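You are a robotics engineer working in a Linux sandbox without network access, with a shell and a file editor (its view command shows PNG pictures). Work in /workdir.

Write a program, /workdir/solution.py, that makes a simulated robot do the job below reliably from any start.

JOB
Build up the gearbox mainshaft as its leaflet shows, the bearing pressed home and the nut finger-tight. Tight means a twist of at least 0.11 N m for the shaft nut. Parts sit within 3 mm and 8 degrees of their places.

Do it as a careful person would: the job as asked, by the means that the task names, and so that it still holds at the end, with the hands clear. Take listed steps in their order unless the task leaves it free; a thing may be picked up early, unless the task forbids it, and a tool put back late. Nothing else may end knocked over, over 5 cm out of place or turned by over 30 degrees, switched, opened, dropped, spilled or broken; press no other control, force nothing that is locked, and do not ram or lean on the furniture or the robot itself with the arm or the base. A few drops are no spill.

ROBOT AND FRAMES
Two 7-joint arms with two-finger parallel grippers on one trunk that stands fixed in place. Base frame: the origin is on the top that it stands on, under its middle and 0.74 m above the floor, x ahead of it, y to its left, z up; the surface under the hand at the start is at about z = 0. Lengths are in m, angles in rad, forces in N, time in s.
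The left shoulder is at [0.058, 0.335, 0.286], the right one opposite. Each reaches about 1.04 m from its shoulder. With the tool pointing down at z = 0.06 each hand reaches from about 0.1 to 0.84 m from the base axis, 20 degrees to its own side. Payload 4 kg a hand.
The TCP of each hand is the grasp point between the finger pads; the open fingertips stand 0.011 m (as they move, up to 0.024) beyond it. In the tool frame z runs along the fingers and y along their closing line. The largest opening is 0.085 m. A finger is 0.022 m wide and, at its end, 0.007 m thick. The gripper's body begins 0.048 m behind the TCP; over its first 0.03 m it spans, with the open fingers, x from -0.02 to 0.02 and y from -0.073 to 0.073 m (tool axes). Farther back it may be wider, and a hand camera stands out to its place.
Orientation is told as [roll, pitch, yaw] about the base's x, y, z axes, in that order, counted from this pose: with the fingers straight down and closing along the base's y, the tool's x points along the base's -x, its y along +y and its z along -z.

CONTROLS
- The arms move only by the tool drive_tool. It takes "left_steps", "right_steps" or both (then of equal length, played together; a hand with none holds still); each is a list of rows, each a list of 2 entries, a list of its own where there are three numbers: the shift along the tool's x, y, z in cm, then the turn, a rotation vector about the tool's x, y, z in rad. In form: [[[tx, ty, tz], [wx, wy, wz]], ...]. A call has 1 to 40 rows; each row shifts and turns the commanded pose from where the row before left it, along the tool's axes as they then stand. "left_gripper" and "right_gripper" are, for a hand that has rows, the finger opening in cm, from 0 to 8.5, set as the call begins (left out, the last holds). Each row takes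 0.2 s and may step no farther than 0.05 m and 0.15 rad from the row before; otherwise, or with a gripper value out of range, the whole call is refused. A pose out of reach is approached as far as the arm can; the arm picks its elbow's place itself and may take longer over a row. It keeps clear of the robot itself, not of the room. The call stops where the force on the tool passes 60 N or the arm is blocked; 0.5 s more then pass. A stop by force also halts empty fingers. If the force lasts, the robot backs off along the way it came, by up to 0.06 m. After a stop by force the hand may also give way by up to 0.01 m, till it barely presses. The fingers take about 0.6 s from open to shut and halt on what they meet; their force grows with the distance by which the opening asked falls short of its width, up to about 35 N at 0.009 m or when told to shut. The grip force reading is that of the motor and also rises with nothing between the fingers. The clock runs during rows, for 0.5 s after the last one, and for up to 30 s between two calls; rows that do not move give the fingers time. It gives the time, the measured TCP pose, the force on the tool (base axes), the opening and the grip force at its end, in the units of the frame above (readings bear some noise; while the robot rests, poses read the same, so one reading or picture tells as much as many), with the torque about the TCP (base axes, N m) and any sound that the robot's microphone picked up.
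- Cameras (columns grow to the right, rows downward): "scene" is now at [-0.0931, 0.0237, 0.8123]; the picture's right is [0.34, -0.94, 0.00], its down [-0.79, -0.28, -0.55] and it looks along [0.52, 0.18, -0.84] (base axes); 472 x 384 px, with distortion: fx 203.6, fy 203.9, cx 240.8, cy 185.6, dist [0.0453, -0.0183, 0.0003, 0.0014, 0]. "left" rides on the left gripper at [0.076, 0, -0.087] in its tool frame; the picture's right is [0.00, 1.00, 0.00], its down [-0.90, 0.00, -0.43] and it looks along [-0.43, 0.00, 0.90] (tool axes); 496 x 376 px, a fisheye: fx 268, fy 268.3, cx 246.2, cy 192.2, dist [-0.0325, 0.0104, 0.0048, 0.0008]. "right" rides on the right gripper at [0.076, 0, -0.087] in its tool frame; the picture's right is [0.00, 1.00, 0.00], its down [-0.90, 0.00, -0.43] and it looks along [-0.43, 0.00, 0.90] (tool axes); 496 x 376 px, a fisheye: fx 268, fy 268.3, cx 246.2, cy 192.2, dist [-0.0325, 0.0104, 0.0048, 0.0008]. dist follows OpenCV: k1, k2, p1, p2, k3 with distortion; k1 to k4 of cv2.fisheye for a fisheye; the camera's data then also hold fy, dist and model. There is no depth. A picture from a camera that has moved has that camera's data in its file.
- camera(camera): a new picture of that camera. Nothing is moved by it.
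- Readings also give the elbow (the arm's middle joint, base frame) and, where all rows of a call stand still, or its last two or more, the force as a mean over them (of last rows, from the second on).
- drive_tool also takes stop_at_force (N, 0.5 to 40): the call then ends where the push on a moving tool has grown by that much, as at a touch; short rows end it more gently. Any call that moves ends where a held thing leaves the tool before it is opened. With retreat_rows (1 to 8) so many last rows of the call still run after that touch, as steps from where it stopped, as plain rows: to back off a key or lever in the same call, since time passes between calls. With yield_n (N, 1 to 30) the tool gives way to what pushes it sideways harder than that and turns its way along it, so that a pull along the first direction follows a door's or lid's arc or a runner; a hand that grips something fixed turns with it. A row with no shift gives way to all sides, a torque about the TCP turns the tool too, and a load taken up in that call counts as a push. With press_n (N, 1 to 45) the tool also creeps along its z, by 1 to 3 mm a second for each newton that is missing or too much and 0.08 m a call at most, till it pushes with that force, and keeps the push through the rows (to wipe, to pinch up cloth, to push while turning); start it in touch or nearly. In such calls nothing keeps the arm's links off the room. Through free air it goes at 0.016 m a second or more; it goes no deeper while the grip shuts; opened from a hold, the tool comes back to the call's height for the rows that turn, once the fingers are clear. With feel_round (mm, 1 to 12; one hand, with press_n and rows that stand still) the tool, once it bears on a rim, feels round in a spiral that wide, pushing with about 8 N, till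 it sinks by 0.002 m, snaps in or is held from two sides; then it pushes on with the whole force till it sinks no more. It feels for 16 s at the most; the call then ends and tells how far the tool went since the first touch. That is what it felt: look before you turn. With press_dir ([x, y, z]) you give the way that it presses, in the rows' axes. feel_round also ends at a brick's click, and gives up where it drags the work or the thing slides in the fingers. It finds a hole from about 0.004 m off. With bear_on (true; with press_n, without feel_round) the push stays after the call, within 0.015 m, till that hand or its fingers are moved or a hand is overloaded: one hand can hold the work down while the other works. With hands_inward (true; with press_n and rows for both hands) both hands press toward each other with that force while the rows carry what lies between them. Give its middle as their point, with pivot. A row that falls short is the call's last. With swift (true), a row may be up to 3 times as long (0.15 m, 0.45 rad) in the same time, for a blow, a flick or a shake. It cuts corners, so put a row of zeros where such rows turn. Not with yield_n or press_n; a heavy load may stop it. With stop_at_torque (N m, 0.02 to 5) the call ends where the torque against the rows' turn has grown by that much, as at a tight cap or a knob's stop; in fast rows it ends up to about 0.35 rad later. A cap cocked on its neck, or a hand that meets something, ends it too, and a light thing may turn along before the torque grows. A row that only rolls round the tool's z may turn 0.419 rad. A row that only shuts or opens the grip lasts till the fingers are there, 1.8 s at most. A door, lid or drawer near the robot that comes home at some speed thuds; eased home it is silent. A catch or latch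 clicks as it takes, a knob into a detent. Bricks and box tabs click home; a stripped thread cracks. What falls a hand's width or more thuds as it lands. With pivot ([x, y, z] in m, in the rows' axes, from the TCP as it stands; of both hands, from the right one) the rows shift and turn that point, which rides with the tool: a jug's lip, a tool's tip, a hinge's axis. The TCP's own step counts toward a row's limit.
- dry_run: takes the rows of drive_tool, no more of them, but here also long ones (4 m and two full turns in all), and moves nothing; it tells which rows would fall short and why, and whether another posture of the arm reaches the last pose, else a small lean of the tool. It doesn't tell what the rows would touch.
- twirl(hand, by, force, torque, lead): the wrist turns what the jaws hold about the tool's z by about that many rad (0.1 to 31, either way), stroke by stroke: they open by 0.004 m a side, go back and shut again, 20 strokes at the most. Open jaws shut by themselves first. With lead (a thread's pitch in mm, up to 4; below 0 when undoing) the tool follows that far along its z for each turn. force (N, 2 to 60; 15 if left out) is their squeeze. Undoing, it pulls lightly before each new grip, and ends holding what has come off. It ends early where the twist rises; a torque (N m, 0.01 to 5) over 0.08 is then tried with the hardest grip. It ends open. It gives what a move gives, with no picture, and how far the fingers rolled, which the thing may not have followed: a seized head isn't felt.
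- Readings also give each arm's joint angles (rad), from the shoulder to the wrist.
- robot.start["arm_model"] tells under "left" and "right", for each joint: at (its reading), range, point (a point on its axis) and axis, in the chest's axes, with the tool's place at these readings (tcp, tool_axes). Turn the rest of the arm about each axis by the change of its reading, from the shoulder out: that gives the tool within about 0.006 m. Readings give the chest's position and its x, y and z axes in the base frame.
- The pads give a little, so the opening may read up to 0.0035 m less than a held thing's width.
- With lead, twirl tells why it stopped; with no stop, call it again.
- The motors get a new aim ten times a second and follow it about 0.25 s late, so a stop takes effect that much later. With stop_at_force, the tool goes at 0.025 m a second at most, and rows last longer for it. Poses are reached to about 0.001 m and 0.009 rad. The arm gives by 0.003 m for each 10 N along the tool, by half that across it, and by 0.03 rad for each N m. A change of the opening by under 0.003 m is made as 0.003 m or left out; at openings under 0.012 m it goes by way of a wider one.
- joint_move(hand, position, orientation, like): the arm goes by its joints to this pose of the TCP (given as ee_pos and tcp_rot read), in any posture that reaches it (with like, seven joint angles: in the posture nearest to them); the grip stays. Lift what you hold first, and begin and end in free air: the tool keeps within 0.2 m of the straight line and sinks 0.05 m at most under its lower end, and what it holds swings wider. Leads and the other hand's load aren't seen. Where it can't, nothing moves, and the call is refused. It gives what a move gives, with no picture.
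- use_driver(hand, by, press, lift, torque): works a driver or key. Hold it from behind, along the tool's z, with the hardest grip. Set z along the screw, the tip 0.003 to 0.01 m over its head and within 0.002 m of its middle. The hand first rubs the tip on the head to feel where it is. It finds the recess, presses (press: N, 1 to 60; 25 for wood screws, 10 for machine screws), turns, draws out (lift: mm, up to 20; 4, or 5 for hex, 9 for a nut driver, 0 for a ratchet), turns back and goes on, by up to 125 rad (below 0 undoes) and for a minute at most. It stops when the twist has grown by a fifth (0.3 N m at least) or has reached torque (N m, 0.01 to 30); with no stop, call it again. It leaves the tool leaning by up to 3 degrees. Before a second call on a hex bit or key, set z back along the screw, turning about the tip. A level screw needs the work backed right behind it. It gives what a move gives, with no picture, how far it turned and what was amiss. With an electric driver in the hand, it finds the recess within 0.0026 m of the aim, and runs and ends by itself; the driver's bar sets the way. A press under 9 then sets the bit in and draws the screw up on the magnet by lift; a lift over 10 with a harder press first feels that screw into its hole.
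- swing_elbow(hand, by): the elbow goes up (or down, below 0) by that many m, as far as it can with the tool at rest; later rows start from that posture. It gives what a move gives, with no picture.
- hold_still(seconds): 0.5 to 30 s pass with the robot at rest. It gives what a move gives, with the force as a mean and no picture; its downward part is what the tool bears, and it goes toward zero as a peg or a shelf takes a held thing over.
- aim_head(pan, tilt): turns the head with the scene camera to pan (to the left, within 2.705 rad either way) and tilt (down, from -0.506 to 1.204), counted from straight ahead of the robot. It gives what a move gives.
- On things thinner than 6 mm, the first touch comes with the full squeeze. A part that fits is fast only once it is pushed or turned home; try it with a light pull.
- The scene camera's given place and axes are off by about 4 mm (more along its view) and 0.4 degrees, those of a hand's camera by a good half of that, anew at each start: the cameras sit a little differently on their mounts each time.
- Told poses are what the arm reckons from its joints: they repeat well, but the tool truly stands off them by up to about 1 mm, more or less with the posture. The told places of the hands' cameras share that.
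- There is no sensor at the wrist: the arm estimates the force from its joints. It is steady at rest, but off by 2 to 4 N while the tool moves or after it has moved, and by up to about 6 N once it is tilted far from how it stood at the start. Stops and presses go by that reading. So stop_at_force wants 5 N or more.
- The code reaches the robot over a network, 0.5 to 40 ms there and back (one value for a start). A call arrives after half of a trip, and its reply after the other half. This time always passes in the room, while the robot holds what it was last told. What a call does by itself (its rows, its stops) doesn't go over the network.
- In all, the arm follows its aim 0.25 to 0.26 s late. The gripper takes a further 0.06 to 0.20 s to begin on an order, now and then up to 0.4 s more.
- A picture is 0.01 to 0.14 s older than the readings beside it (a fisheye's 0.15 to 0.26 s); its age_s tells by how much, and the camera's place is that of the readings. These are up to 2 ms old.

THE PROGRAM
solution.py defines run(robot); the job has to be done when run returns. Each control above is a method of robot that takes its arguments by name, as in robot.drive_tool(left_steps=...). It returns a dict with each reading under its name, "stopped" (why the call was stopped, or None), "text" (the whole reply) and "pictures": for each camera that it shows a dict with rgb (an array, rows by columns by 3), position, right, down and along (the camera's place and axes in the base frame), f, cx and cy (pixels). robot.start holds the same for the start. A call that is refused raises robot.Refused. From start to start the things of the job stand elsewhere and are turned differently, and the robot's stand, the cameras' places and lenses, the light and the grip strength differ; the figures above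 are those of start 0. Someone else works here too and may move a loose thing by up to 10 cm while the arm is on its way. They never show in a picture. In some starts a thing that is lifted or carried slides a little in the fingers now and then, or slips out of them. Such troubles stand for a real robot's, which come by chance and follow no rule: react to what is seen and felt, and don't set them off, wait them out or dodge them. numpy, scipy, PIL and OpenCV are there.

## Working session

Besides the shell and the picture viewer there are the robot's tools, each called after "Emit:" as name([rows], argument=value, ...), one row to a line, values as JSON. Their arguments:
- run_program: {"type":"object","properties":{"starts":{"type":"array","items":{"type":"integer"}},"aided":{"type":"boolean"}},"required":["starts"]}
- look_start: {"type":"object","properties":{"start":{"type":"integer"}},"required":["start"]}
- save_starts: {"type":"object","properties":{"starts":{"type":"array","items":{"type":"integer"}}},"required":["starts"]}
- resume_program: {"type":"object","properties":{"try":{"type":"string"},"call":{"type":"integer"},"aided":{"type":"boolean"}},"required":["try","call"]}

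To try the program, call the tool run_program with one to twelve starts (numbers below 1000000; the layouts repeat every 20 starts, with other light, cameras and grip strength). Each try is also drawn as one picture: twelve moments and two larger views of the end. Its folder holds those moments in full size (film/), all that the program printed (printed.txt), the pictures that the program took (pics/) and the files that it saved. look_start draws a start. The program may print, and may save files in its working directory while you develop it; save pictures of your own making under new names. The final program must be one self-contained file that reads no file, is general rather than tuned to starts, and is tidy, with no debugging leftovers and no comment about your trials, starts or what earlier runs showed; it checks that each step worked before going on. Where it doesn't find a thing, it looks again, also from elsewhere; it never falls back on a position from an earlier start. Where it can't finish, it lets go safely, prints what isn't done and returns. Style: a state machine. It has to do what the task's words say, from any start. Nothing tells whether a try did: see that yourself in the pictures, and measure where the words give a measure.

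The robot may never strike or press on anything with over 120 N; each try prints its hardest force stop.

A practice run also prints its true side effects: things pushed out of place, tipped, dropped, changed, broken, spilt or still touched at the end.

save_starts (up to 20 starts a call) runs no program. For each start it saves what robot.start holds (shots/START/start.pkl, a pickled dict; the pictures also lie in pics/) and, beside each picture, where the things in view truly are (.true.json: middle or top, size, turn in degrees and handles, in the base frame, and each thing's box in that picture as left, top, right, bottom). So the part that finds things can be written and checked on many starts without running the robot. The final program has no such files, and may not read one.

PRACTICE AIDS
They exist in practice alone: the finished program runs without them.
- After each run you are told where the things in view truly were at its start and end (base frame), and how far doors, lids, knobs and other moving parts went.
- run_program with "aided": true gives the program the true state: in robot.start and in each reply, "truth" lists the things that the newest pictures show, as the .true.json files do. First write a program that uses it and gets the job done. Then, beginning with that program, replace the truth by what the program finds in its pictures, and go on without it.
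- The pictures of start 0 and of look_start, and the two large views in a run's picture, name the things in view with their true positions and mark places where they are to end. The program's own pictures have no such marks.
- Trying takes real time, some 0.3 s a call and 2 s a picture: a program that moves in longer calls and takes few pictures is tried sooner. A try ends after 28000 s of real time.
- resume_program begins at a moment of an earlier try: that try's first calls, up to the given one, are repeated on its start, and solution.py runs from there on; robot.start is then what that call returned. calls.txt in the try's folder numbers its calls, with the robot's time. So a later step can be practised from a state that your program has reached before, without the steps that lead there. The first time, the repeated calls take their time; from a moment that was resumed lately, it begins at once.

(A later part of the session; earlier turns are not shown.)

```bash
cd /workdir/dev; ls; cat build.sh; cat p0_head.py p1_view.py p2_kinds.py
```

```text
a1.py
a2.py
a3.py
a4.py
acc.pkl
base.py
build.sh
cal.pkl
close.pkl
dbg.py
ds.py
dsx.py
fd.pkl
fing.pkl
geo.py
mont.py
obs.pkl
p0_head.py
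p1_view.py
p2_kinds.py
p3_arm.py
p4_find.py
p5_plan.py
p6_job.py
pr.sh
surv.pkl
t_data.py
t_dry.py
t_mech.py
t_nut.py
t_nut2.py
t_odd.py
t_survey.py
v1.py
x1.py
x2.py
x3.py
x4.py
x5.py
x6.py
x7.py
x8.py
x9.py
y1.py
y2.py
z1.py
z10.py
z11.py
z12.py
z2.py
z3.py
z4.py
z5.py
z6.py
z7.py
z8.py
z9.py
zv.py
#!/bin/bash
cd /workdir/dev
if [ "$1" = final ]; then
  cat p0_head.py p1_view.py p2_kinds.py p4_find.py p3_arm.py p5_plan.py p6_job.py | grep -v '#DBG' | sed 's/^#FIN//' > ../solution.py
else
  cat p0_head.py dbg.py p1_view.py p2_kinds.py p4_find.py p3_arm.py p5_plan.py p6_job.py $1 > ../solution.py
fi
python3 -m py_compile ../solution.py && wc -l ../solution.py; python3 -m pyflakes ../solution.py 2>/dev/null
"""Builds up the gearbox mainshaft as its leaflet shows."""
from collections import namedtuple
from copy import copy
from functools import cached_property
from itertools import islice, product

import cv2
import numpy as np
from scipy.spatial.transform import Rotation

UP = np.array([0.0, 0.0, 1.0])
HAND_CAMERA = np.array([0.076, 0.0, -0.087])
HAND_CAMERA_AXES = np.array([[0.0, 1.0, 0.0], [-0.9026, 0.0, -0.4305], [-0.4305, 0.0, 0.9026]]).T
WRIST_TO_TCP = 0.309
MAT_TOP, SHAFT_TOP, TALLEST = 0.012, 0.196, 0.27
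CARRY_HEIGHT, LOWEST_OVER_SHAFT = 0.25, 0.153
WIDE_OPEN, PRESS_OPENING = 0.085, 0.019
NUT_PITCH, NUT_TURN, NUT_TWIST = 1.5, 37.0, 0.25
LYING = 0.35


def unit(v):
    return v / np.linalg.norm(v)


def wrap(angle, period=2 * np.pi):
    return (angle + period / 2) % period - period / 2


def rotation(vector):
    return Rotation.from_rotvec(vector).as_matrix()


def rotation_vector(matrix):
    return Rotation.from_matrix(matrix).as_rotvec()


def swing(start, end):
    """The shortest rotation vector that takes one direction to another."""
    axis = np.cross(start, end)
    size = np.linalg.norm(axis)
    return axis * np.arctan2(size, start @ end) / max(size, 1e-12)


def tool_axes(heading, tilt=0.0):
    """Fingers down, camera toward heading; tilt swings the fingers to the camera's side."""
    return rotation(UP * heading) @ np.diag([1.0, -1.0, -1.0]) @ rotation([0.0, tilt, 0.0])


def split_axes(axes):
    """The heading of a tool's camera, and the swing of its fingers from straight down."""
    lean = swing(-UP, axes[:, 2])
    x = rotation(-lean) @ axes[:, 0]
    return np.arctan2(x[1], x[0]), lean


def fingertip(opening):
    """How far the fingertips stand beyond the TCP."""
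    return np.sqrt(0.0567 ** 2 - (opening / 2 - 0.0055) ** 2) - 0.0323


def sample(image, pixels):
    """Reads an image at any array of (column, row); outside it reads 0."""
    flat = pixels.reshape(-1, 2).astype(np.float32)
    padded = np.concatenate([flat, np.zeros((-len(flat) % 1024, 2), np.float32)]).reshape(-1, 1024, 2)
    values = cv2.remap(image, padded, None, cv2.INTER_LINEAR).reshape((-1,) + image.shape[2:])
    return values[:len(flat)].reshape(pixels.shape[:-1] + image.shape[2:])


def blur(image, sigma):
    return cv2.GaussianBlur(image, (0, 0), sigma)


def disc(radius):
    span = np.arange(-int(radius), int(radius) + 1)
    return (np.hypot(span, span[:, None]) <= radius + 0.3).astype(np.uint8)


def largest_patch(mask):
    count, labels = cv2.connectedComponents(np.uint8(mask))
    return labels == 1 + np.argmax(np.bincount(labels.ravel(), minlength=count + 1)[1:])


def tint(rgb):
    """Redness and blueness against green, and brightness, all as logarithms."""
    red, green, blue = np.moveaxis(np.log(rgb + 4), -1, 0)
    return np.stack([red - green, blue - green, (red + green + blue) / 3], -1)


def camera_axes(picture):
    left, _, right = np.linalg.svd(np.array([picture["right"], picture["down"], picture["along"]], float).T)
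    return left @ right


class View:
    """A picture with its camera's geometry; tool is the pose of the hand that carries the camera."""

    def __init__(self, picture, origin, axes, tool=None):
        self.rgb = np.asarray(picture["rgb"], np.float32)
        self.origin, self.axes, self.tool = np.asarray(origin, float), axes, tool
        self.focus = np.float32([picture["f"], picture["fy"]])
        self.middle = np.float32([picture["cx"], picture["cy"]])
        self.lens, self.fisheye = [float(k) for k in picture["dist"]], picture["model"] == "fisheye"

    def project(self, points):
        local = (points - self.origin).astype(np.float32) @ self.axes.astype(np.float32)
        off = np.sqrt(local[..., 0] ** 2 + local[..., 1] ** 2) + 1e-9
        k = self.lens
        if self.fisheye:
            angle = np.arctan2(off, local[..., 2])
            square = angle ** 2
            radius = angle * (1 + square * (k[0] + square * (k[1] + square * (k[2] + square * k[3]))))
        else:
            slope = np.minimum(off / np.maximum(local[..., 2], 1e-6), 1.7)
            radius = slope * (1 + slope ** 2 * (k[0] + slope ** 2 * k[1]))
        return local[..., :2] * (radius / off)[..., None] * self.focus + self.middle

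    def from_hand(self):
        """The same view, told in the axes of the tool."""
        view, (position, axes) = copy(self), self.tool
        view.origin, view.axes = (self.origin - position) @ axes, axes.T @ self.axes
        return view

    def shows(self, points):
        """Whether points lie well inside the picture and not behind the open gripper."""
        inside = np.abs(self.project(points) - self.middle) < (225, 168)
        position, axes = self.tool
        eye, ray = (self.origin - position) @ axes, (points - self.origin) @ axes
        crossing = eye + ray * ((0.011 - eye[0]) / np.minimum(ray[..., :1], -1e-6))
        hidden = (crossing[..., 2] < 0.02) & (np.abs(crossing[..., 1]) > 0.027) | (crossing[..., 2] < -0.022)
        return inside.all(-1) & ~hidden

    @cached_property
    def edges(self):
        """Strength and doubled direction of the colour edges at twice the picture's size: sharp and blurred."""
        image = blur(cv2.resize(np.sqrt(self.rgb + 8), None, fx=2, fy=2, interpolation=cv2.INTER_CUBIC), 1.0)
        across, down = cv2.Sobel(image, cv2.CV_32F, 1, 0), cv2.Sobel(image, cv2.CV_32F, 0, 1)
        xx, yy, xy = (np.einsum("ijk,ijk->ij", a, b) for a, b in ((across, across), (down, down), (across, down)))
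        energy = xx + yy
        scale = 0.3 * energy + blur(energy, 4) + 6 * np.median(energy[::4, ::4]) + 1e-3
        sharp = np.dstack([xx - yy, 2 * xy]) / scale[..., None]
        return sharp, blur(sharp, 1.6)

    def follows(self, lines, coarse=False):
        """How well each piece of these polylines runs along an edge: near 1 on one, below 0 across one."""
        pixels = 2 * self.project(lines) + 0.5
        step = np.diff(pixels, axis=-2)
        edge = sample(self.edges[coarse], pixels[..., :-1, :] + step / 2)
        x, y = step[..., 0], step[..., 1]
        return np.tanh((edge[..., 0] * (y * y - x * x) - 2 * edge[..., 1] * x * y) / (x * x + y * y + 1e-6))

    @cached_property
    def ground(self):
        """Three layers: where the picture shows bare mat or bench, where bare mat, and how bright the ground is."""
        colour = tint(blur(self.rgb, 0.8))
        red, blue, light = np.moveaxis(colour, -1, 0)
        lit, masks = light > np.percentile(light, 75) - 1.1, []
        for guess, spread in (((red < -0.2) & (blue < 0.05), (0.13, 0.12)),
                              ((red > 0.05) & (red < 0.45) & (blue < -0.2) & (blue > -0.8), (0.12, 0.19))):
            usual = np.median(colour[guess & lit], 0) if (guess & lit).sum() > 2000 else np.full(3, 9.0)
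            mask = fitting = lit & (np.hypot((red - usual[0]) / spread[0], (blue - usual[1]) / spread[1]) < 1)
            for _ in range(2):
                share = fitting.astype(np.float32)
                level = blur(light * share, 9) / (blur(share, 9) + 1e-3)
                fitting = mask & (light - level > -0.24) & (light - level < 0.2)
            fitting = cv2.morphologyEx(fitting.astype(np.uint8), cv2.MORPH_OPEN, disc(2))
            _, labels, sizes, _ = cv2.connectedComponentsWithStats(fitting, connectivity=4)
            masks.append(fitting * (sizes[labels, cv2.CC_STAT_AREA] > 1500))
        bare = np.float32(masks[0] | masks[1])
        return np.dstack([bare, masks[0], blur(light * bare, 20) / (blur(bare, 20) + 1e-3)]).astype(np.float32)


def pairwise(items):
    return zip(items, items[1:])


def ring(radius, z=0.0, count=24):
    """A closed polyline round the z axis; the radius is a number or a function of the angle."""
    angle = np.linspace(0, 2 * np.pi, count + 1)
    radius = radius(angle) if callable(radius) else radius
    return np.stack([radius * np.cos(angle), radius * np.sin(angle), z + 0 * angle], -1)


def circle(radius, depth=0.0, weight=1.0):
    """A rim, in mm: its exact line, a line that holds at any turn, and the weights of the two."""
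    return ring(radius, -depth, 48), ring(radius, -depth, 20), weight, weight


def toothed(root, tip, teeth, depth=0.0, weight=1.0):
    middle, steep = (root + tip) / 2, 30 / teeth
    exact = ring(lambda a: middle + (tip - middle) * np.clip(steep * np.cos(teeth * a), -1, 1), -depth, max(6 * teeth, 96))
    return exact, ring(middle, -depth, 36), weight, weight * (-0.7 if tip - root > 2 else 1)


def hexagon(flats):
    exact = ring(lambda a: flats / 2 / np.cos(a % (np.pi / 3) - np.pi / 6), 0, 48)
    return exact, ring(0.52 * flats, 0, 20), 1.0, 1.0


def edge(start, end):
    line = np.linspace(start, end, 12)[1:-1]
    return line, line, 1.0, 1.0


class Outline:
    """Rims strung into one polyline, with a weight for each piece of it."""

    def __init__(self, rims):
        self.lines, self.weights = [], []
        for coarse in (0, 1):
            lines = [rim[coarse] for rim in rims]
            weights = np.concatenate([np.r_[np.full(len(line) - 1, rim[2 + coarse] / (len(line) - 1)), 0]
                                      for line, rim in zip(lines, rims)])[:-1]
            self.lines.append(np.vstack(lines) / 1000)
            self.weights.append(weights / np.abs(weights).sum())

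    def match(self, views, tops, axes, coarse=False):
        """The mean match over the views, for each of many poses."""
        lines = tops[:, None] + self.lines[coarse] @ np.swapaxes(axes, -1, -2)
        return np.mean([view.follows(lines, coarse) @ self.weights[coarse] for view in views], 0)


class Kind:
    """A kind of part. Sizes are given in mm; its poses are those of the middle of its top face."""

    def __init__(self, name, radius, height, face, colour, least, rims, period=0, grip=None, perch=0, bite=13):
        self.name, self.radius, self.height, self.face = name, radius / 1000, height / 1000, face / 1000
        self.grip, self.perch = 2 * (grip or radius) / 1000, perch / 1000
        self.outline, self.period, self.colour = Outline(rims), np.radians(period), colour
        self.least, self.bite = least, min(bite, height - 1) / 1000
        self.opening = 2 * self.radius + 0.013
        self.ends = Outline([circle(grip or radius)]), Outline([circle(radius, height)])
        self.body = np.vstack([ring(self.grip / 2 - 0.003, 0, 12), ring(self.radius - 0.003, -self.height, 12)])

    def see_through(self, views, tops, axes):
        """A penalty for bare ground that shows where the part would be."""
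        points = tops[:, None] + self.body @ np.swapaxes(axes, -1, -2)
        return self.radius / 0.04 * np.mean([sample(view.ground, view.project(points))[..., 0] for view in views], (0, 2))

    def match_lying(self, views, tops, axes, coarse):
        """The match of a part on its side: both of its ends and both of its flanks have to show."""
        axis, along = axes[:, :, 2], np.linspace(0, self.height, 6)[:, None]
        sides = [np.cross(axis, tops - view.origin) for view in views]
        sides = [self.radius * side / np.linalg.norm(side, axis=1, keepdims=True) for side in sides]
        flanks = [np.mean([view.follows((tops + sign * side)[:, None] - along * axis[:, None], coarse).mean(1)
                           for view, side in zip(views, sides)], 0) for sign in (-1, 1)]
        scores = np.array(flanks + [end.match(views, tops, axes, coarse) for end in self.ends])
        return (scores.mean(0) + scores.min(0)) / 2


STEEL, BRONZE, RED = (0.02, -0.14), (0.15, -0.48), (0.8, -0.1)
SPLINES = toothed(8.8, 10.3, 6)
COLLAR = Kind("thrust collar", 16, 6, 13.5, STEEL, 0.4, [circle(10.8), circle(16)], perch=7)
BUSH = Kind("bronze bush", 13, 15, 11.7, BRONZE, 0.2, [circle(10.5), circle(12.85), circle(13, 15, 0.4)])
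GOLDEN = Kind("large golden gear", 29, 14, 19, BRONZE, 0.1,
              [circle(13.4), circle(21.8, 0, 0.6), toothed(25.6, 29.5, 27)], 360 / 27)
BLACK = Kind("black gear", 26, 14, 16, STEEL, 0.3,
             [circle(13.3, 1), circle(17.8, 0, 0.4), circle(19.2, 0, 0.4), toothed(22.4, 26.2, 24)], 15)
DOUBLE = Kind("double sliding gear", 25, 34, 12.4, STEEL, 0.05,
              [SPLINES, circle(14.5, 0, 0.7), toothed(17.5, 21.5, 18, 4), toothed(21, 25, 22, 18, 0.5)], 180, grip=20.5)
SMALL = Kind("small splined gear", 19, 14, 13, STEEL, 0.4, [SPLINES, toothed(15.3, 19.3, 16)], 180)
BEARING = Kind("ball bearing", 21, 11, 14.3, RED, 0.3, [circle(7.7), circle(10.9), circle(17.6), circle(21.1)])
SLEEVE = Kind("seal sleeve", 11.5, 10, 9.6, STEEL, 0.28, [circle(7.9), circle(11.5), circle(11.5, 10, 0.4)])
NUT = Kind("shaft nut", 12, 11, 8.8, STEEL, 0.33, [circle(6.3), hexagon(21.6)], 60, grip=11, bite=7)
KINDS = (COLLAR, BUSH, GOLDEN, BLACK, DOUBLE, SMALL, BEARING, SLEEVE, NUT)
SPLINED = (DOUBLE, SMALL)
TIP = Outline([circle(6), circle(7.5, 14, 0.5), circle(6, 14, 0.25)])
PLATE = Outline([edge(*ends) for ends in pairwise(ring(52 * 2 ** 0.5, -170, 8)[[1, 3, 5, 7, 1]])])
PAD = np.array([[8.95, 50.5, 0.6], [8.95, 50.6, 9.6], [8.95, 42.5, 9.6], [-10.15, 42.5, 9.6], [-10.15, 42.25, -18.4]])
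OPEN_PADS = Outline([edge(*ends) for side in (-1, 1) for ends in pairwise(PAD * [1, side, 1])])


def climb(merit, start, spread, rounds=8, count=90):
    """The values near start with the most merit; merit takes many rows of values at once."""
    random, free = np.random.default_rng(0), np.array(spread) > 0
    best = np.array(start, float)
    mean, shape = best[free], np.diag(np.array(spread)[free])
    for _ in range(rounds):
        rows = np.tile(best, (count, 1))
        rows[1:, free] = mean + random.normal(size=(count - 1, len(mean))) @ shape
        merits = merit(rows)
        elite = rows[np.argsort(-merits)[:count // 6]]
        best, mean = elite[0], elite[:, free].mean(0)
        shape = np.linalg.cholesky(0.25 * shape.T @ shape + np.cov(elite[:, free].T)).T
    return best, merits.max()


def lattice(reach, step, size=2):
    span = np.arange(-int(reach / step), int(reach / step) + 1) * step
    points = np.stack(np.meshgrid(*[span] * size), -1).reshape(-1, size)
    return points[np.linalg.norm(points, axis=1) <= reach]


def find_eye(pictures):
    """Where a hand's camera truly sits, from the open pads in its pictures."""
    view = View(dict(pictures[0], rgb=np.mean([picture["rgb"] for picture in pictures], 0)), HAND_CAMERA, HAND_CAMERA_AXES)
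    shifts = lattice(0.011, 0.0008, 3)
    start = shifts[OPEN_PADS.match([view], shifts, np.eye(3), True).argmax()]
    return HAND_CAMERA - climb(lambda rows: OPEN_PADS.match([view], rows, np.eye(3)), start, [0.0006] * 3)[0]
```

```bash
cd /workdir/dev; cat p4_find.py p3_arm.py
```

```text
class Bench:
    """What a survey shows from above: the mat, where things stand, and how high they may be."""
    STEP, LEVELS = 0.002, (0.012, 0.022, 0.034, 0.05, 0.07, 0.095, 0.125, 0.16, 0.21)

    def __init__(self, views):
        self.views = views
        middle = np.mean([view.origin[1] for view in views])
        self.cells = np.stack(np.meshgrid(np.arange(-0.06, 0.8, self.STEP), middle + np.arange(-0.7, 0.7, self.STEP),
                                          MAT_TOP, indexing="ij"), -1)[:, :, 0]
        seen = np.array([view.shows(self.cells) for view in views])
        bare, mat = np.moveaxis([sample(view.ground, view.project(self.cells)) for view in views], -1, 0)[:2] * seen
        self.clutter = (1 - (bare.max(0) + bare.sum(0) / np.maximum(seen.sum(0), 1)) / 2).astype(np.float32)
        self.surveyed = seen.any(0)
        green = np.uint8((mat.max(0) > 0.5) & ((bare - mat).max(0) < 0.5))
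        points = self.cells[largest_patch(cv2.morphologyEx(green, cv2.MORPH_OPEN, disc(3)))]
        centre, size, turn = cv2.minAreaRect(np.float32(1000 * points[:, :2]))
        self.mat_centre, self.mat_half = np.r_[centre, 0] / 1000, np.array(size) / 2000 + 0.001
        self.mat_axes = rotation(UP * np.radians(turn))
        self.heights = np.full(self.cells.shape[:2], TALLEST, np.float32)
        for view in views:
            self.carve(view)

    def carve(self, view):
        """Nothing stands as high as a point through which the bare ground is seen."""
        for level in self.LEVELS:
            unknown = self.heights > level
            points = self.cells[unknown] + UP * (level - MAT_TOP)
            clear = view.shows(points) & (sample(view.ground, view.project(points))[:, 0] > 0.5)
            self.heights[unknown] = np.where(clear, level * (level > MAT_TOP), self.heights[unknown])

    def clear(self, place, radius):
        emptied = self.around(place, radius) & (self.heights < TALLEST)
        self.heights[emptied] = self.clutter[emptied] = 0.0

    def around(self, place, radius):
        return np.linalg.norm(self.cells[..., :2] - place[:2], axis=-1) < radius

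    def under(self, layer, points):
        """The values of a map at the cells under these points."""
        index = np.rint((points - self.cells[0, 0]) / self.STEP).astype(int)
        return layer[np.clip(index[..., 0], 0, len(layer) - 1), np.clip(index[..., 1], 0, layer.shape[1] - 1)]

    def off_mat(self, points):
        """How far points lie outside the mat's edge; below 0 on the mat."""
        return (np.abs(((points - self.mat_centre) @ self.mat_axes)[..., :2]) - self.mat_half).max(-1)

    def outward(self, point):
        """The way out over the mat's edge that is nearest to a point."""
        local = ((point - self.mat_centre) @ self.mat_axes)[:2]
        side = np.argmax(np.abs(local) - self.mat_half)
        return self.mat_axes[:, side] * np.sign(local[side])

    def floor(self, points):
        return np.where(self.off_mat(points) < 0, MAT_TOP, 0.0)

    def views_of(self, place):
        showing = [view for view in self.views if view.shows(place)]
        return sorted(showing, key=lambda view: np.linalg.norm(view.origin - place))[:3]

    def roundness(self, radius):
        """How much each cell looks like the middle of a free-standing thing of this radius."""
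        inner, outer = (np.float32(disc(r / self.STEP)) for r in (radius, radius + 0.008))
        body, both = (cv2.filter2D(self.clutter, -1, kernel) for kernel in (inner, outer))
        return (body / inner.sum() - (both - body) / (outer.sum() - inner.sum())) * self.surveyed

    def places(self, kind, count):
        """The places that look most like a part of this kind."""
        score = self.roundness(kind.radius)
        likely = score > 0.06
        tops = self.cells[likely] + UP * (self.floor(self.cells[likely]) + kind.height - MAT_TOP)[:, None]
        total, weight = np.zeros(len(tops)), np.full(len(tops), 0.3)
        for view in self.views:
            shown = view.shows(tops)
            if shown.any():
                total[shown] += kind.outline.match([view], tops[shown], np.eye(3), True)
                weight[shown] += 1
        score[likely] += 1.5 * np.maximum(total / weight, 0.0)
        peaks = likely & (score == cv2.dilate(score, disc(7)))
        return self.cells[peaks][np.argsort(-score[peaks])[:count]]


def find_stand(views, places):
    """The place of the shaft's tip, the turn of its plate and their match, from the plate's outline."""
    def merits(rows, coarse=False):
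        tips = np.c_[rows[:, :2], np.full(len(rows), SHAFT_TOP)]
        return PLATE.match(views, tips, rotation(rows[:, 2:] * UP), coarse)

    rows = np.array([[*place[:2], turn] for place in places for turn in np.arange(-7, 8) * np.pi / 30])
    fits = [climb(merits, row, [0.002, 0.002, 0.03]) for row in rows[np.argsort(-merits(rows, True))[:4]]]
    row, merit = max(fits, key=lambda fit: fit[1])
    return np.r_[row[:2], SHAFT_TOP], row[2], merit


def find_tip(views, guess):
    """The middle of the shaft's end face, and its match."""
    def merits(rows, coarse=False):
        return TIP.match(views, rows, np.eye(3), coarse) - 30 * np.abs(rows[:, 2] - SHAFT_TOP)

    spots = np.r_[guess[:2], SHAFT_TOP] + lattice(0.007, 0.001, 3)
    return climb(merits, spots[merits(spots, True).argmax()], [0.0005, 0.0005, 0.001])


def match_on_shaft(kind, view, shaft, heights):
    """How well a view shows a part on the shaft with its foot at each of the heights."""
    turns = np.arange(0, kind.period + 1e-6, 0.045)
    rows = np.array([[*(shaft[:2] + shift), turn] for shift in lattice(0.001, 0.001) for turn in turns])
    axes = rotation(rows[:, 2:] * UP)
    return np.array([kind.outline.match([view], rows * [1, 1, 0] + UP * (foot + kind.height), axes).max()
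                     for foot in heights + shaft[2] - SHAFT_TOP])


def pose_axes(values):
    """Axes from rows of lean about x, lean about y and turn."""
    return rotation(values * [1, 1, 0]) @ rotation(values * UP)


class Sighting:
    """The pose of a part that fits some views best, searched for round a place."""

    def __init__(self, kind, views, bench, place, reach):
        self.kind, self.views, self.bench = kind, views, bench
        self.step = np.mean([np.linalg.norm(view.origin - place) for view in views]) / 130
        self.spots = np.c_[place[:2] + lattice(reach, self.step), np.zeros(len(lattice(reach, self.step)))]
        starts = [self.scan([np.zeros(3)], 1, lift) for lift in {0.0, kind.perch}]
        starts.append(self.scan(np.vstack([ring(tilt, count=12)[1:] for tilt in (0.22, 0.44, 0.7)]), 2))
        if abs(bench.off_mat(place)) < kind.radius + reach:
            starts.append(self.scan([self.propped()], 1))
        if kind.radius < 1.2 * kind.height:
            starts.append(self.scan(ring(np.pi / 2, count=24)[1:], 2))
        fits = [self.refine(row) for row in np.vstack(starts)]
        self.fits = [(row, merit, self.doubt(row)) for row, merit in fits]  #DBG
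        self.merit, values = max(((merit - self.doubt(row), row) for row, merit in fits), key=lambda fit: fit[0])
        self.values = values
        self.top, self.axes, self.tilt = values[:3], pose_axes(values[3:]), np.linalg.norm(values[3:5])
        self.centre = self.top - kind.height / 2 * self.axes[:, 2]

    def stood_at(self, spot):
        """The same part, upright on a spot."""
        part = copy(self)
        part.top, part.centre = spot + UP * self.kind.height, spot + UP * self.kind.height / 2
        part.axes, part.tilt = np.eye(3), 0.0
        return part

    def vanished(self, view):
        """Whether a view shows next to nothing of the part."""
        alone = copy(self)
        alone.views = [view]
        return alone.merits(self.values[None])[0] < min(0.4 * self.merit, self.kind.least - 0.15)

    def propped(self):
        """For each spot, the lean of a part there that rests on the bench and on the mat's edge."""
        off, tilt = self.bench.off_mat(self.spots), 0.3
        for _ in range(6):
            run = off - self.kind.height / 2 * np.sin(tilt) + self.kind.radius * np.cos(tilt)
            tilt = np.minimum(np.arctan2(MAT_TOP, run), 0.9)
        return np.cross(UP, self.bench.outward(self.spots[0])) * tilt[:, None]

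    def gap(self, tops, axes):
        """How far a part's lowest point is above the ground."""
        rim = tops[:, None] + ring(self.kind.radius - 0.002, -self.kind.height, 12) @ np.swapaxes(axes, -1, -2)
        return (rim[..., 2] - self.bench.floor(rim)).min(1) - 0.002 * np.hypot(*axes[:, :2, 2].T)

    def unpropped(self, tops, axis):
        """How far the underside of a leaning part is from lying on the mat's edge."""
        feet, outward = tops - self.kind.height * axis, self.bench.outward(tops[0])
        off = self.bench.off_mat(feet)
        height = feet[:, 2] + off * (axis @ outward) / axis[:, 2] - MAT_TOP
        return (np.abs(height) + self.kind.radius * np.abs(axis @ np.cross(UP, outward))
                + np.maximum(np.abs(off) - self.kind.radius, 0.0) + (axis @ outward < 0.15))

    def merits(self, rows, coarse=False):
        kind, tops, axes = self.kind, rows[:, :3], pose_axes(rows[:, 3:])
        gap, axis = self.gap(tops, axes), axes[:, :, 2]
        afloat = np.maximum(np.maximum(-gap, gap - kind.perch) - self.step / 2, 0.0)
        misfit = 20 * afloat + kind.see_through(self.views, tops, axes)
        if axis[0, 2] < LYING:
            return kind.match_lying(self.views, tops, axes, coarse) - misfit - 0.3 * np.abs(axis[:, 2])
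        if rows[0, 3:5].any():
            misfit += np.clip(20 * (self.unpropped(tops, axis) - 0.0015), 0.0, 0.07)
        facing = np.mean([axis @ unit(view.origin - tops[0]) for view in self.views], 0)
        return kind.outline.match(self.views, tops, axes, coarse) - misfit - np.maximum(0.35 - facing, 0.0) * 3

    def scan(self, leans, count, lift=0.0):
        """The best few poses at rest on the spots, one for each lean."""
        best = []
        for lean in leans:
            rows = np.c_[self.spots, lean + 0 * self.spots]
            axes = pose_axes(rows[:, 3:])
            rows[:, :3] += self.kind.height / 2 * axes[:, :, 2]
            rows[:, 2] += lift - self.gap(rows[:, :3], axes)
            merits = self.merits(rows, True)
            best.append((merits.max(), rows[merits.argmax()]))
        return [row for _, row in sorted(best, key=lambda start: -start[0])[:count]]

    def refine(self, row):
        lean = 0.05 * row[3:5].any()
        spread = np.array([self.step / 2, self.step / 2, 0.0015, lean, lean, 0.0])
        row, _ = climb(lambda rows: self.merits(rows, True), row, spread, 4)
        if self.kind.period:
            turns = np.arange(0, self.kind.period, min(self.kind.period / 6, 0.04))
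            rows = row + np.outer(turns, [0, 0, 0, 0, 0, 1])
            row, spread[5] = rows[self.merits(rows).argmax()], 0.04
        return climb(self.merits, row, 0.7 * spread)

    def doubt(self, row):
        """What speaks against a pose besides its edges: the colour, a crowded rim, a bright bore."""
        kind, axes = self.kind, pose_axes(row[3:])

        def seen(layer, radius, depth=0.0):
            points = row[:3] + ring(radius, -depth) @ axes.T
            return np.array([sample(getattr(view, layer), view.project(points)) for view in self.views])

        lying = axes[2, 2] < LYING
        skin = (0.5 * kind.radius, kind.height / 2) if lying else (kind.face,)
        colour = tint(seen("rgb", *skin).mean(1)).mean(0)[:2]
        doubt = 1.5 * max(np.linalg.norm(colour - kind.colour) - 0.13 - 0.2 * np.linalg.norm(kind.colour), 0.0)
        halo = np.maximum(*[seen("ground", kind.radius + 0.005, depth) for depth in (0.0, kind.height)])
        doubt += 0.25 * (1 - halo[..., 0].mean())
        glow = np.mean(tint(seen("rgb", 0.003).mean(1))[:, 2] - halo[..., 2].mean(1))
        return doubt + (0.08 if lying else 0.0 if kind.perch else 0.5 * max(glow + 0.2, 0.0))


class Arm:
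    """One arm with its gripper and camera. Every move starts from the measured pose."""

    def __init__(self, robot, side):
        self.robot, self.side, self.sign = robot, side, 1 if side == "left" else -1
        model = robot.start["arm_model"][side]
        self.shoulder = np.array(model["point"][1]) + robot.start["chest position"]
        self.roll_sense = np.sign(model["axis"][6][2])
        self.eye, self.open_pictures = HAND_CAMERA, []
        self.read(robot.start)

    def read(self, reply):
        self.reply = reply
        self.position = np.array(reply[self.side + "_ee_pos"])
        turn = Rotation.from_euler("xyz", reply[self.side + "_tcp_rot"]).as_matrix()
        self.axes = turn @ np.diag([-1.0, 1.0, -1.0])
        self.opening = reply[self.side + "_finger_gap"]
        self.roll = self.roll_sense * reply[self.side + "_joint angles"][6]

    def look(self):
        reply = self.robot.camera(camera=self.side)
        picture = reply["pictures"][self.side]
        if self.opening > WIDE_OPEN - 0.001 and len(self.open_pictures) < 5:
            self.open_pictures.append(picture)
            self.eye = find_eye(self.open_pictures)
        record(self, reply)  #DBG
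        return View(picture, self.position + self.axes @ self.eye, self.axes @ HAND_CAMERA_AXES, (self.position, self.axes))

    def polar(self, position, axes):
        """Bearing, distance and height of the wrist from the shoulder."""
        wrist = position - WRIST_TO_TCP * axes[:, 2] - self.shoulder
        return np.array([np.arctan2(wrist[1], wrist[0]), np.hypot(wrist[0], wrist[1]), wrist[2]])

    def roll_at(self, position, axes):
        return wrap(split_axes(axes)[0] - self.polar(position, axes)[0])

    def reaches(self, position, axes):
        bearing, out, height = self.polar(position, axes)
        return (0.258 < np.hypot(out, height) < 0.715 and out > 0.165 and abs(bearing) < 1.9
                and abs(self.roll_at(position, axes)) < 2.5)

    def within_reach(self, position, nearest, farthest):
        """The place drawn in or pushed out until its distance from the shoulder suits."""
        offset = (position - self.shoulder) * [1, 1, 0]
        return position - offset + unit(offset) * np.clip(np.linalg.norm(offset), nearest, farthest)

    def line(self, position, axes, step=0.04, start=None):
        """Poses along a straight line."""
        origin, origin_axes = start or (self.position, self.axes)
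        turn = rotation_vector(axes @ origin_axes.T)
        count = int(max(np.linalg.norm(position - origin) / step, np.linalg.norm(turn) / 0.13)) + 1
        return [(origin + s * (position - origin), rotation(s * turn) @ origin_axes)
                for s in np.arange(1, count + 1) / count]

    def arc(self, start, end):
        """Poses along a way round the shoulder on which the wrist does not wind up."""
        first, last = (np.r_[self.polar(p, a)[:2], p[2], self.roll_at(p, a), split_axes(a)[1]] for p, a in (start, end))
        first[3] = self.roll + wrap(first[3] - self.roll)
        for count in range(1, 80):
            poses = []
            for bearing, out, height, roll, *lean in np.linspace(first, last, count + 1):
                a = rotation(lean) @ tool_axes(bearing + roll)
                p = self.shoulder + out * np.array([np.cos(bearing), np.sin(bearing), 0.0]) + WRIST_TO_TCP * a[:, 2]
                poses.append((np.r_[p[:2], height], a))
            if all(np.linalg.norm(q - p) < 0.045 and np.trace(a.T @ b) > 1 + 2 * np.cos(0.14)
                   for (p, a), (q, b) in pairwise(poses)):
                break
        return poses[1:]

    def route(self, position, axes, height):
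        """Poses that go up to a height, across, and down."""
        first, last = (np.r_[p[:2], max(p[2], height)] for p in (self.position, position))
        return (self.line(first, self.axes) + self.arc((first, self.axes), (last, axes))
                + self.line(position, axes, start=(last, axes)))

    def steps(self, poses):
        rows = [[(100 * a.T @ (q - p)).tolist(), rotation_vector(a.T @ b).tolist()]
                for (p, a), (q, b) in pairwise([(self.position, self.axes)] + poses)]
        return {self.side + "_steps": rows}

    def can_play(self, poses):
        sparse = poses[::-(len(poses) // 40 + 1)][::-1]
        try:
            return "fall short" not in self.robot.dry_run(**self.steps(sparse))["text"]
        except self.robot.Refused:
            return False

    def drive(self, poses, opening=None, **options):
        """Plays the poses; returns whether the last one was reached."""
        if opening is not None:
            options[self.side + "_gripper"] = 100 * float(np.clip(opening, 0.0, WIDE_OPEN))
        for first in range(0, len(poses), 40):
            self.read(self.robot.drive_tool(**self.steps(poses[first:first + 40]), **options))
            heard(self)  #DBG
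            if self.reply["stopped"] or "out of reach" in self.reply["text"]:
                return False
        return True

    def move(self, position, axes, step=0.04, **options):
        """Goes straight to a pose and lets the arm come to rest."""
        return self.drive(self.line(position, axes, step) + [(position, axes)], **options)

    def feel(self, position, axes):
        """Goes slowly to a pose, but no farther than to a touch."""
        return self.drive(self.line(position, axes, 0.004), stop_at_force=6)

    def twirl(self, angle):
        """Turns the held nut along its thread; returns how far it turned and whether the twist stopped it."""
        self.read(self.robot.twirl(hand=self.side, by=angle, lead=NUT_PITCH * np.sign(angle), torque=NUT_TWIST))
        return self.reply["fingers rolled"], "twist" in (self.reply["stopped"] or "")

    def wait(self, rows=2, **options):
        self.drive([(self.position, self.axes)] * rows, **options)
```

```bash
cd /workdir/dev; cat p5_plan.py dbg.py ds.py
```

```text
Grasp = namedtuple("Grasp", "position axes hover top frame clearance")


def hand_points(opening):
    """Points on the fingers, the gripper's body, the camera and the wrist, in tool axes."""
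    tip, inner = fingertip(opening), opening / 2
    flanks = [(0.011, inner + thickness, tip - back) for thickness, back in
              ((0.0, 0.0), (0.004, 0.0), (0.008, 0.0), (0.0, 0.01), (0.009, 0.01), (0.013, 0.02))]
    flanks += [(0.016, inner + 0.022, tip - 0.035), (0.02, 0.02, -0.048)]
    flanks += [(0.02, max(inner + 0.03, 0.06), z) for z in (-0.048, -0.063, -0.078)]
    points = [(x, side * y, z) for width, y, z in flanks for side in (-1, 1) for x in (-width, 0.0, width)]
    points += [(x, y, z) for x in (0.05, 0.076, 0.1) for y in (-0.024, 0.0, 0.024) for z in (-0.075, -0.11)]
    return np.vstack([points] + [ring(0.046, z, 10)[1:] for z in np.arange(-0.3, -0.07, 0.03)])


class Clearance:
    """Rates poses of a hand by how near they come to what may stand on the bench."""

    def __init__(self, bench, shaft, spared=None):
        heights = np.maximum(bench.heights, np.float32(0.022) * (bench.clutter > 0.35))
        if spared:
            heights[bench.around(spared.centre, spared.kind.radius + 0.005) & (heights < TALLEST)] = 0.0
        along_edge = np.abs(bench.off_mat(bench.cells)) < 0.005
        heights[along_edge] = cv2.morphologyEx(heights, cv2.MORPH_OPEN, disc(2))[along_edge]
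        heights[bench.around(shaft, 0.031)] = SHAFT_TOP + 0.004
        self.bench, self.maps = bench, np.dstack([cv2.dilate(heights, disc(cells)) for cells in (0, 2, 5)])

    def cost(self, positions, axes, opening):
        points = positions[:, None] + hand_points(opening) @ np.swapaxes(axes, 1, 2)
        heights = self.bench.under(self.maps, points)
        depths = np.clip((heights - points[..., 2:]) / 0.01, 0.0, 1.0) * (heights > 0)
        sunk = np.maximum(self.bench.floor(points) - points[..., 2], 0.0).max(1)
        return depths.sum(1) @ (1.0, 0.25, 0.05) + 10000 * sunk

    def route(self, arm, position, axes):
        """A way to a pose that passes over everything tall."""
        poses = arm.route(position, axes, CARRY_HEIGHT)
        under = np.array([p + ring(0.06, count=8) for p, _ in poses])
        tall = (self.bench.under(self.maps[..., 2], under) >= TALLEST) & (under[..., 0] > self.bench.mat_centre[0] + 0.15)
        return arm.route(position, axes, TALLEST + 0.045) if tall.any() else poses


class Hold:
    """How a part sits in a hand: its top's place in tool axes, the tool's tilt against its axis, and its turn."""

    def __init__(self, kind, top, tilt, turn):
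        self.kind, self.top, self.tilt, self.turn = kind, top, tilt, turn
        self.foot = top - kind.height * np.array([np.sin(tilt), 0.0, -np.cos(tilt)])

    @classmethod
    def after_closing(cls, kind, top, frame, position, axes):
        """The hold once the pads have centred a part and squared it up."""
        local = axes.T @ frame
        tilt = np.arctan2(local[0, 2], -local[2, 2])
        upright = tool_axes(0.0, tilt) @ local
        return cls(kind, axes.T @ (top - position) * [1, 0, 1], tilt, np.arctan2(upright[1, 0], upright[0, 0]))

    def remeasured(self, views):
        """The hold as the hand's own pictures show it, and their match."""
        views, believed = [view.from_hand() for view in views], np.r_[self.top, self.tilt, self.turn]

        def merits(rows, coarse=False):
            axes = rotation(-rows[:, 3:4] * [0, 1, 0]) @ tool_axes(0.0) @ rotation(rows[:, 4:] * UP)
            change = np.linalg.norm((rows - believed) / (0.005, 0.004, 0.01, 0.15, 1.0), axis=1)
            return self.kind.outline.match(views, rows[:, :3], axes, coarse) - 0.15 * np.tanh(change)

        slides = believed + [[x, 0.0, z, tilt, 0.0] for x, z in lattice(0.014, 0.0015) for tilt in np.arange(-3, 4) * 0.2]
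        fits = []
        for start in (believed, *slides[np.argsort(-merits(slides, True))[:3]]):
            start, _ = climb(lambda rows: merits(rows, True), start, [0.001, 0.0003, 0.001, 0.05, 0.0], 4)
            fits.append(climb(merits, start, [0.0005, 0.0003, 0.0007, 0.03, 0.06 * bool(self.kind.period)]))
        values, match = max(fits, key=lambda fit: fit[1])
        return Hold(self.kind, values[:3], *values[3:]), match

    def pose(self, foot, heading):
        """The pose of the tool that has the part upright with its foot at a place."""
        axes = tool_axes(heading, self.tilt)
        return foot - axes @ self.foot, axes


def grasp_options(part):
    """Poses from which the pads close across a part's diameter, with the tool's tilt against its axis."""
    kind, options = part.kind, []
    tilts = {0.0, *(sign * tilt for sign in (-1, 1) for tilt in (0.2, 0.4, 0.6, 0.8, 1.0, min(part.tilt, 1.0)))}
    frames = [(part.top, part.axes)]
    if part.axes[2, 2] < LYING and kind is not DOUBLE:
        frames.append((2 * part.centre - part.top, part.axes * [1, -1, -1]))
    for top, frame in frames:
        downhill = np.arctan2(-frame[2, 1], -frame[2, 0]) if part.tilt and kind is not NUT else 0.0
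        for heading in downhill + np.arange(0, 2 * np.pi - 0.01, np.pi / 3 if kind is NUT else np.pi / 12):
            for tilt in tilts:
                axes = frame @ tool_axes(heading, tilt)
                for shift in {0.0, 0.007 * np.sign(tilt)}:
                    deepest = kind.bite - (0.011 - abs(shift)) * abs(np.sin(tilt))
                    for shallower in (0.0, 0.002, 0.004):
                        if axes[2, 2] < -0.4 and deepest - shallower > 0.0025:
                            touch = top - (deepest - shallower) * frame[:, 2]
                            position = touch + axes @ [shift, 0.0, -fingertip(kind.grip)]
                            options.append((position, axes, tilt, 0.008 / (deepest - shallower), top, frame))
    return options


import pickle, time
np.set_printoptions(precision=3,suppress=True,linewidth=200)
LOG=[]; TRUTH=[None]; NOW={'state':'','step':0}; OUT=open('debug.txt','w'); T0=time.time(); JOB=[None]; HELD=[None]; PLACES={}
def say(*a): print('    ',*[np.round(x,3) if isinstance(x,(float,np.floating)) else (np.round(x,1) if isinstance(x,np.ndarray) and np.abs(x).max()>0.9 else x) for x in a],file=OUT,flush=True)
def note(job,state):
    JOB[0]=job; NOW.update(state=state.__name__,step=job.step); print(f"[{job.step} {STEPS[min(job.step,12)][0].name}] {state.__name__} t={max(a.reply['t'] for a in job.arms):.0f} real={time.time()-T0:.0f} pic={len(LOG)}",file=OUT,flush=True)
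def record(arm,reply):
    TRUTH[0]=reply.get('truth'); pic=dict(reply['pictures'][arm.side]); pic['rgb']=cv2.imencode('.png',np.asarray(pic['rgb']))[1]
    LOG.append(dict(NOW,cam=arm.side,pic=pic,truth=TRUTH[0],tcp=(arm.position,arm.axes,arm.opening),eye=arm.eye))
def heard(arm):
    r=arm.reply; extra=[l[:200] for l in r['text'].split('\n') if 'heard' in l or 'reach' in l]
    if extra or (r['stopped'] and "row's line" not in r['text']): say('!',arm.position,(r['stopped'] or '')[:160],extra)
    if r.get('truth'): TRUTH[0]=r['truth']
    h=JOB[0].hold; t=h and arm is JOB[0].arm and nearest(h.kind.name,arm.position)
    if not t: HELD[0]=None; return
    now=np.r_[1000*arm.axes.T@(np.array(t['centre'])-arm.position),t['tilt']-np.degrees(np.arccos(min(1,-arm.axes[2,2])))]
    if HELD[0] is not None and (np.linalg.norm((now-HELD[0])[:3])>2.2 or abs(now[3]-HELD[0][3])>4): say('SLID',HELD[0],'->',now,'at',arm.position,'gap',arm.opening); HELD[0]=now
    if HELD[0] is None: HELD[0]=now
def nearest(name,p):
    T=[t for t in TRUTH[0] or [] if t['name']==name]
    return min(T,key=lambda t:np.linalg.norm(np.array(t['centre'])-p)) if T else None
def against_truth(S):
    LOG[-1]['sight']=(S.kind.name,S.values,S.merit); t=nearest(S.kind.name,S.centre)
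    return ['merit',round(S.merit,2),S.centre,'tilt',round(np.degrees(S.tilt))]+(['err',(1000*(S.centre-t['centre'])).round(1),'true tilt',t['tilt']] if t else [])
def true_shaft():
    t=nearest('gearbox mainshaft',np.zeros(3)); return np.r_[t['centre'][:2],0.196] if t else np.zeros(3)
def true_nut(arm):
    TRUTH[0]=arm.reply.get('truth'); t=nearest('shaft nut',arm.position); return t and (t['foot_top_z'][0],t['yaw'])
def in_hand(job,new,match):
    h=job.hold; a=job.arm; LOG[-1]['hold']=(h.kind.name,h.top,h.tilt,h.turn); t=nearest(h.kind.name,a.position)
    say('hand',round(match,2),'change',(1000*(new.top-h.top)).round(1),np.degrees([new.tilt-h.tilt,new.turn-h.turn]).round(1),*(['true-new',(1000*(a.axes.T@(np.array(t['centre'])-a.position)-(new.top+new.foot)/2)).round(1),'tilt',t['tilt']] if t else []))
def seat_log(job,heights,match,seated):
    LOG[-1]['shaft']=job.shaft; k,z=STEPS[job.step]; t=nearest(k.name,np.r_[job.shaft[:2],z])
    say('seat',*[f'{match[m].max():.2f}@{1000*(heights[m][match[m].argmax()]-z):+.0f}' for m in (seated,~seated)],*(['TRUE foot',t['foot_top_z'][0],'OK' if abs(t['foot_top_z'][0]-z)<0.0025 else 'WRONG',t['centre'],t['tilt']] if t else []))
def dump(): pickle.dump(LOG,open('log.pkl','wb'))

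import pickle,glob,numpy as np,cv2,os
from PIL import Image,ImageDraw
np.set_printoptions(precision=4,suppress=True,linewidth=200)
def src(*names):
    return '\n'.join(open(f'/workdir/dev/{n}.py').read() for n in names)
def log(s):
    L=pickle.load(open(sorted(glob.glob(f'/workdir/runs/*_start{s}/log.pkl' if isinstance(s,int) else f'/workdir/runs/{s}/log.pkl'))[-1],'rb'))
    for e in L:
        if isinstance(e,dict) and e['pic']['rgb'].ndim<3: e['pic']['rgb']=cv2.imdecode(e['pic']['rgb'],1)
    return L
NAMES=['thrust collar','bronze bush','large golden gear','double sliding gear','black gear','small splined gear','ball bearing','seal sleeve','shaft nut']
def fresh(e):
    t=e['tag'][1]; c=[u for u in e['truth'] if u['name']==t['name'] and np.linalg.norm(np.array(u['centre'])-t['centre'])<0.003]
    return c[0] if c else None
def grid(ims,cols,out='pics/m.png',labels=None):
    h=max(i.shape[0] for i in ims);w=max(i.shape[1] for i in ims)
    W=Image.new('RGB',(w*cols,h*((len(ims)+cols-1)//cols)))
    for n,i in enumerate(ims):
        im=Image.fromarray(np.clip(i,0,255).astype(np.uint8)).convert('RGB')
        if labels: ImageDraw.Draw(im).text((2,2),labels[n],fill=(255,255,0))
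        W.paste(im,((n%cols)*w,(n//cols)*h))
    W.save('/workdir/'+out)
def rect(v,c,half,n,yaw=0,img=None):
    a=np.linspace(-half,half,n); ex=np.array([np.cos(yaw),np.sin(yaw),0]); ey=np.array([np.sin(yaw),-np.cos(yaw),0])
    uv=v.project(np.array(c)+a[None,:,None]*ex+a[:,None,None]*ey).astype(np.float32)
    return cv2.remap(v.rgb if img is None else img,uv[...,0],uv[...,1],cv2.INTER_CUBIC)
```

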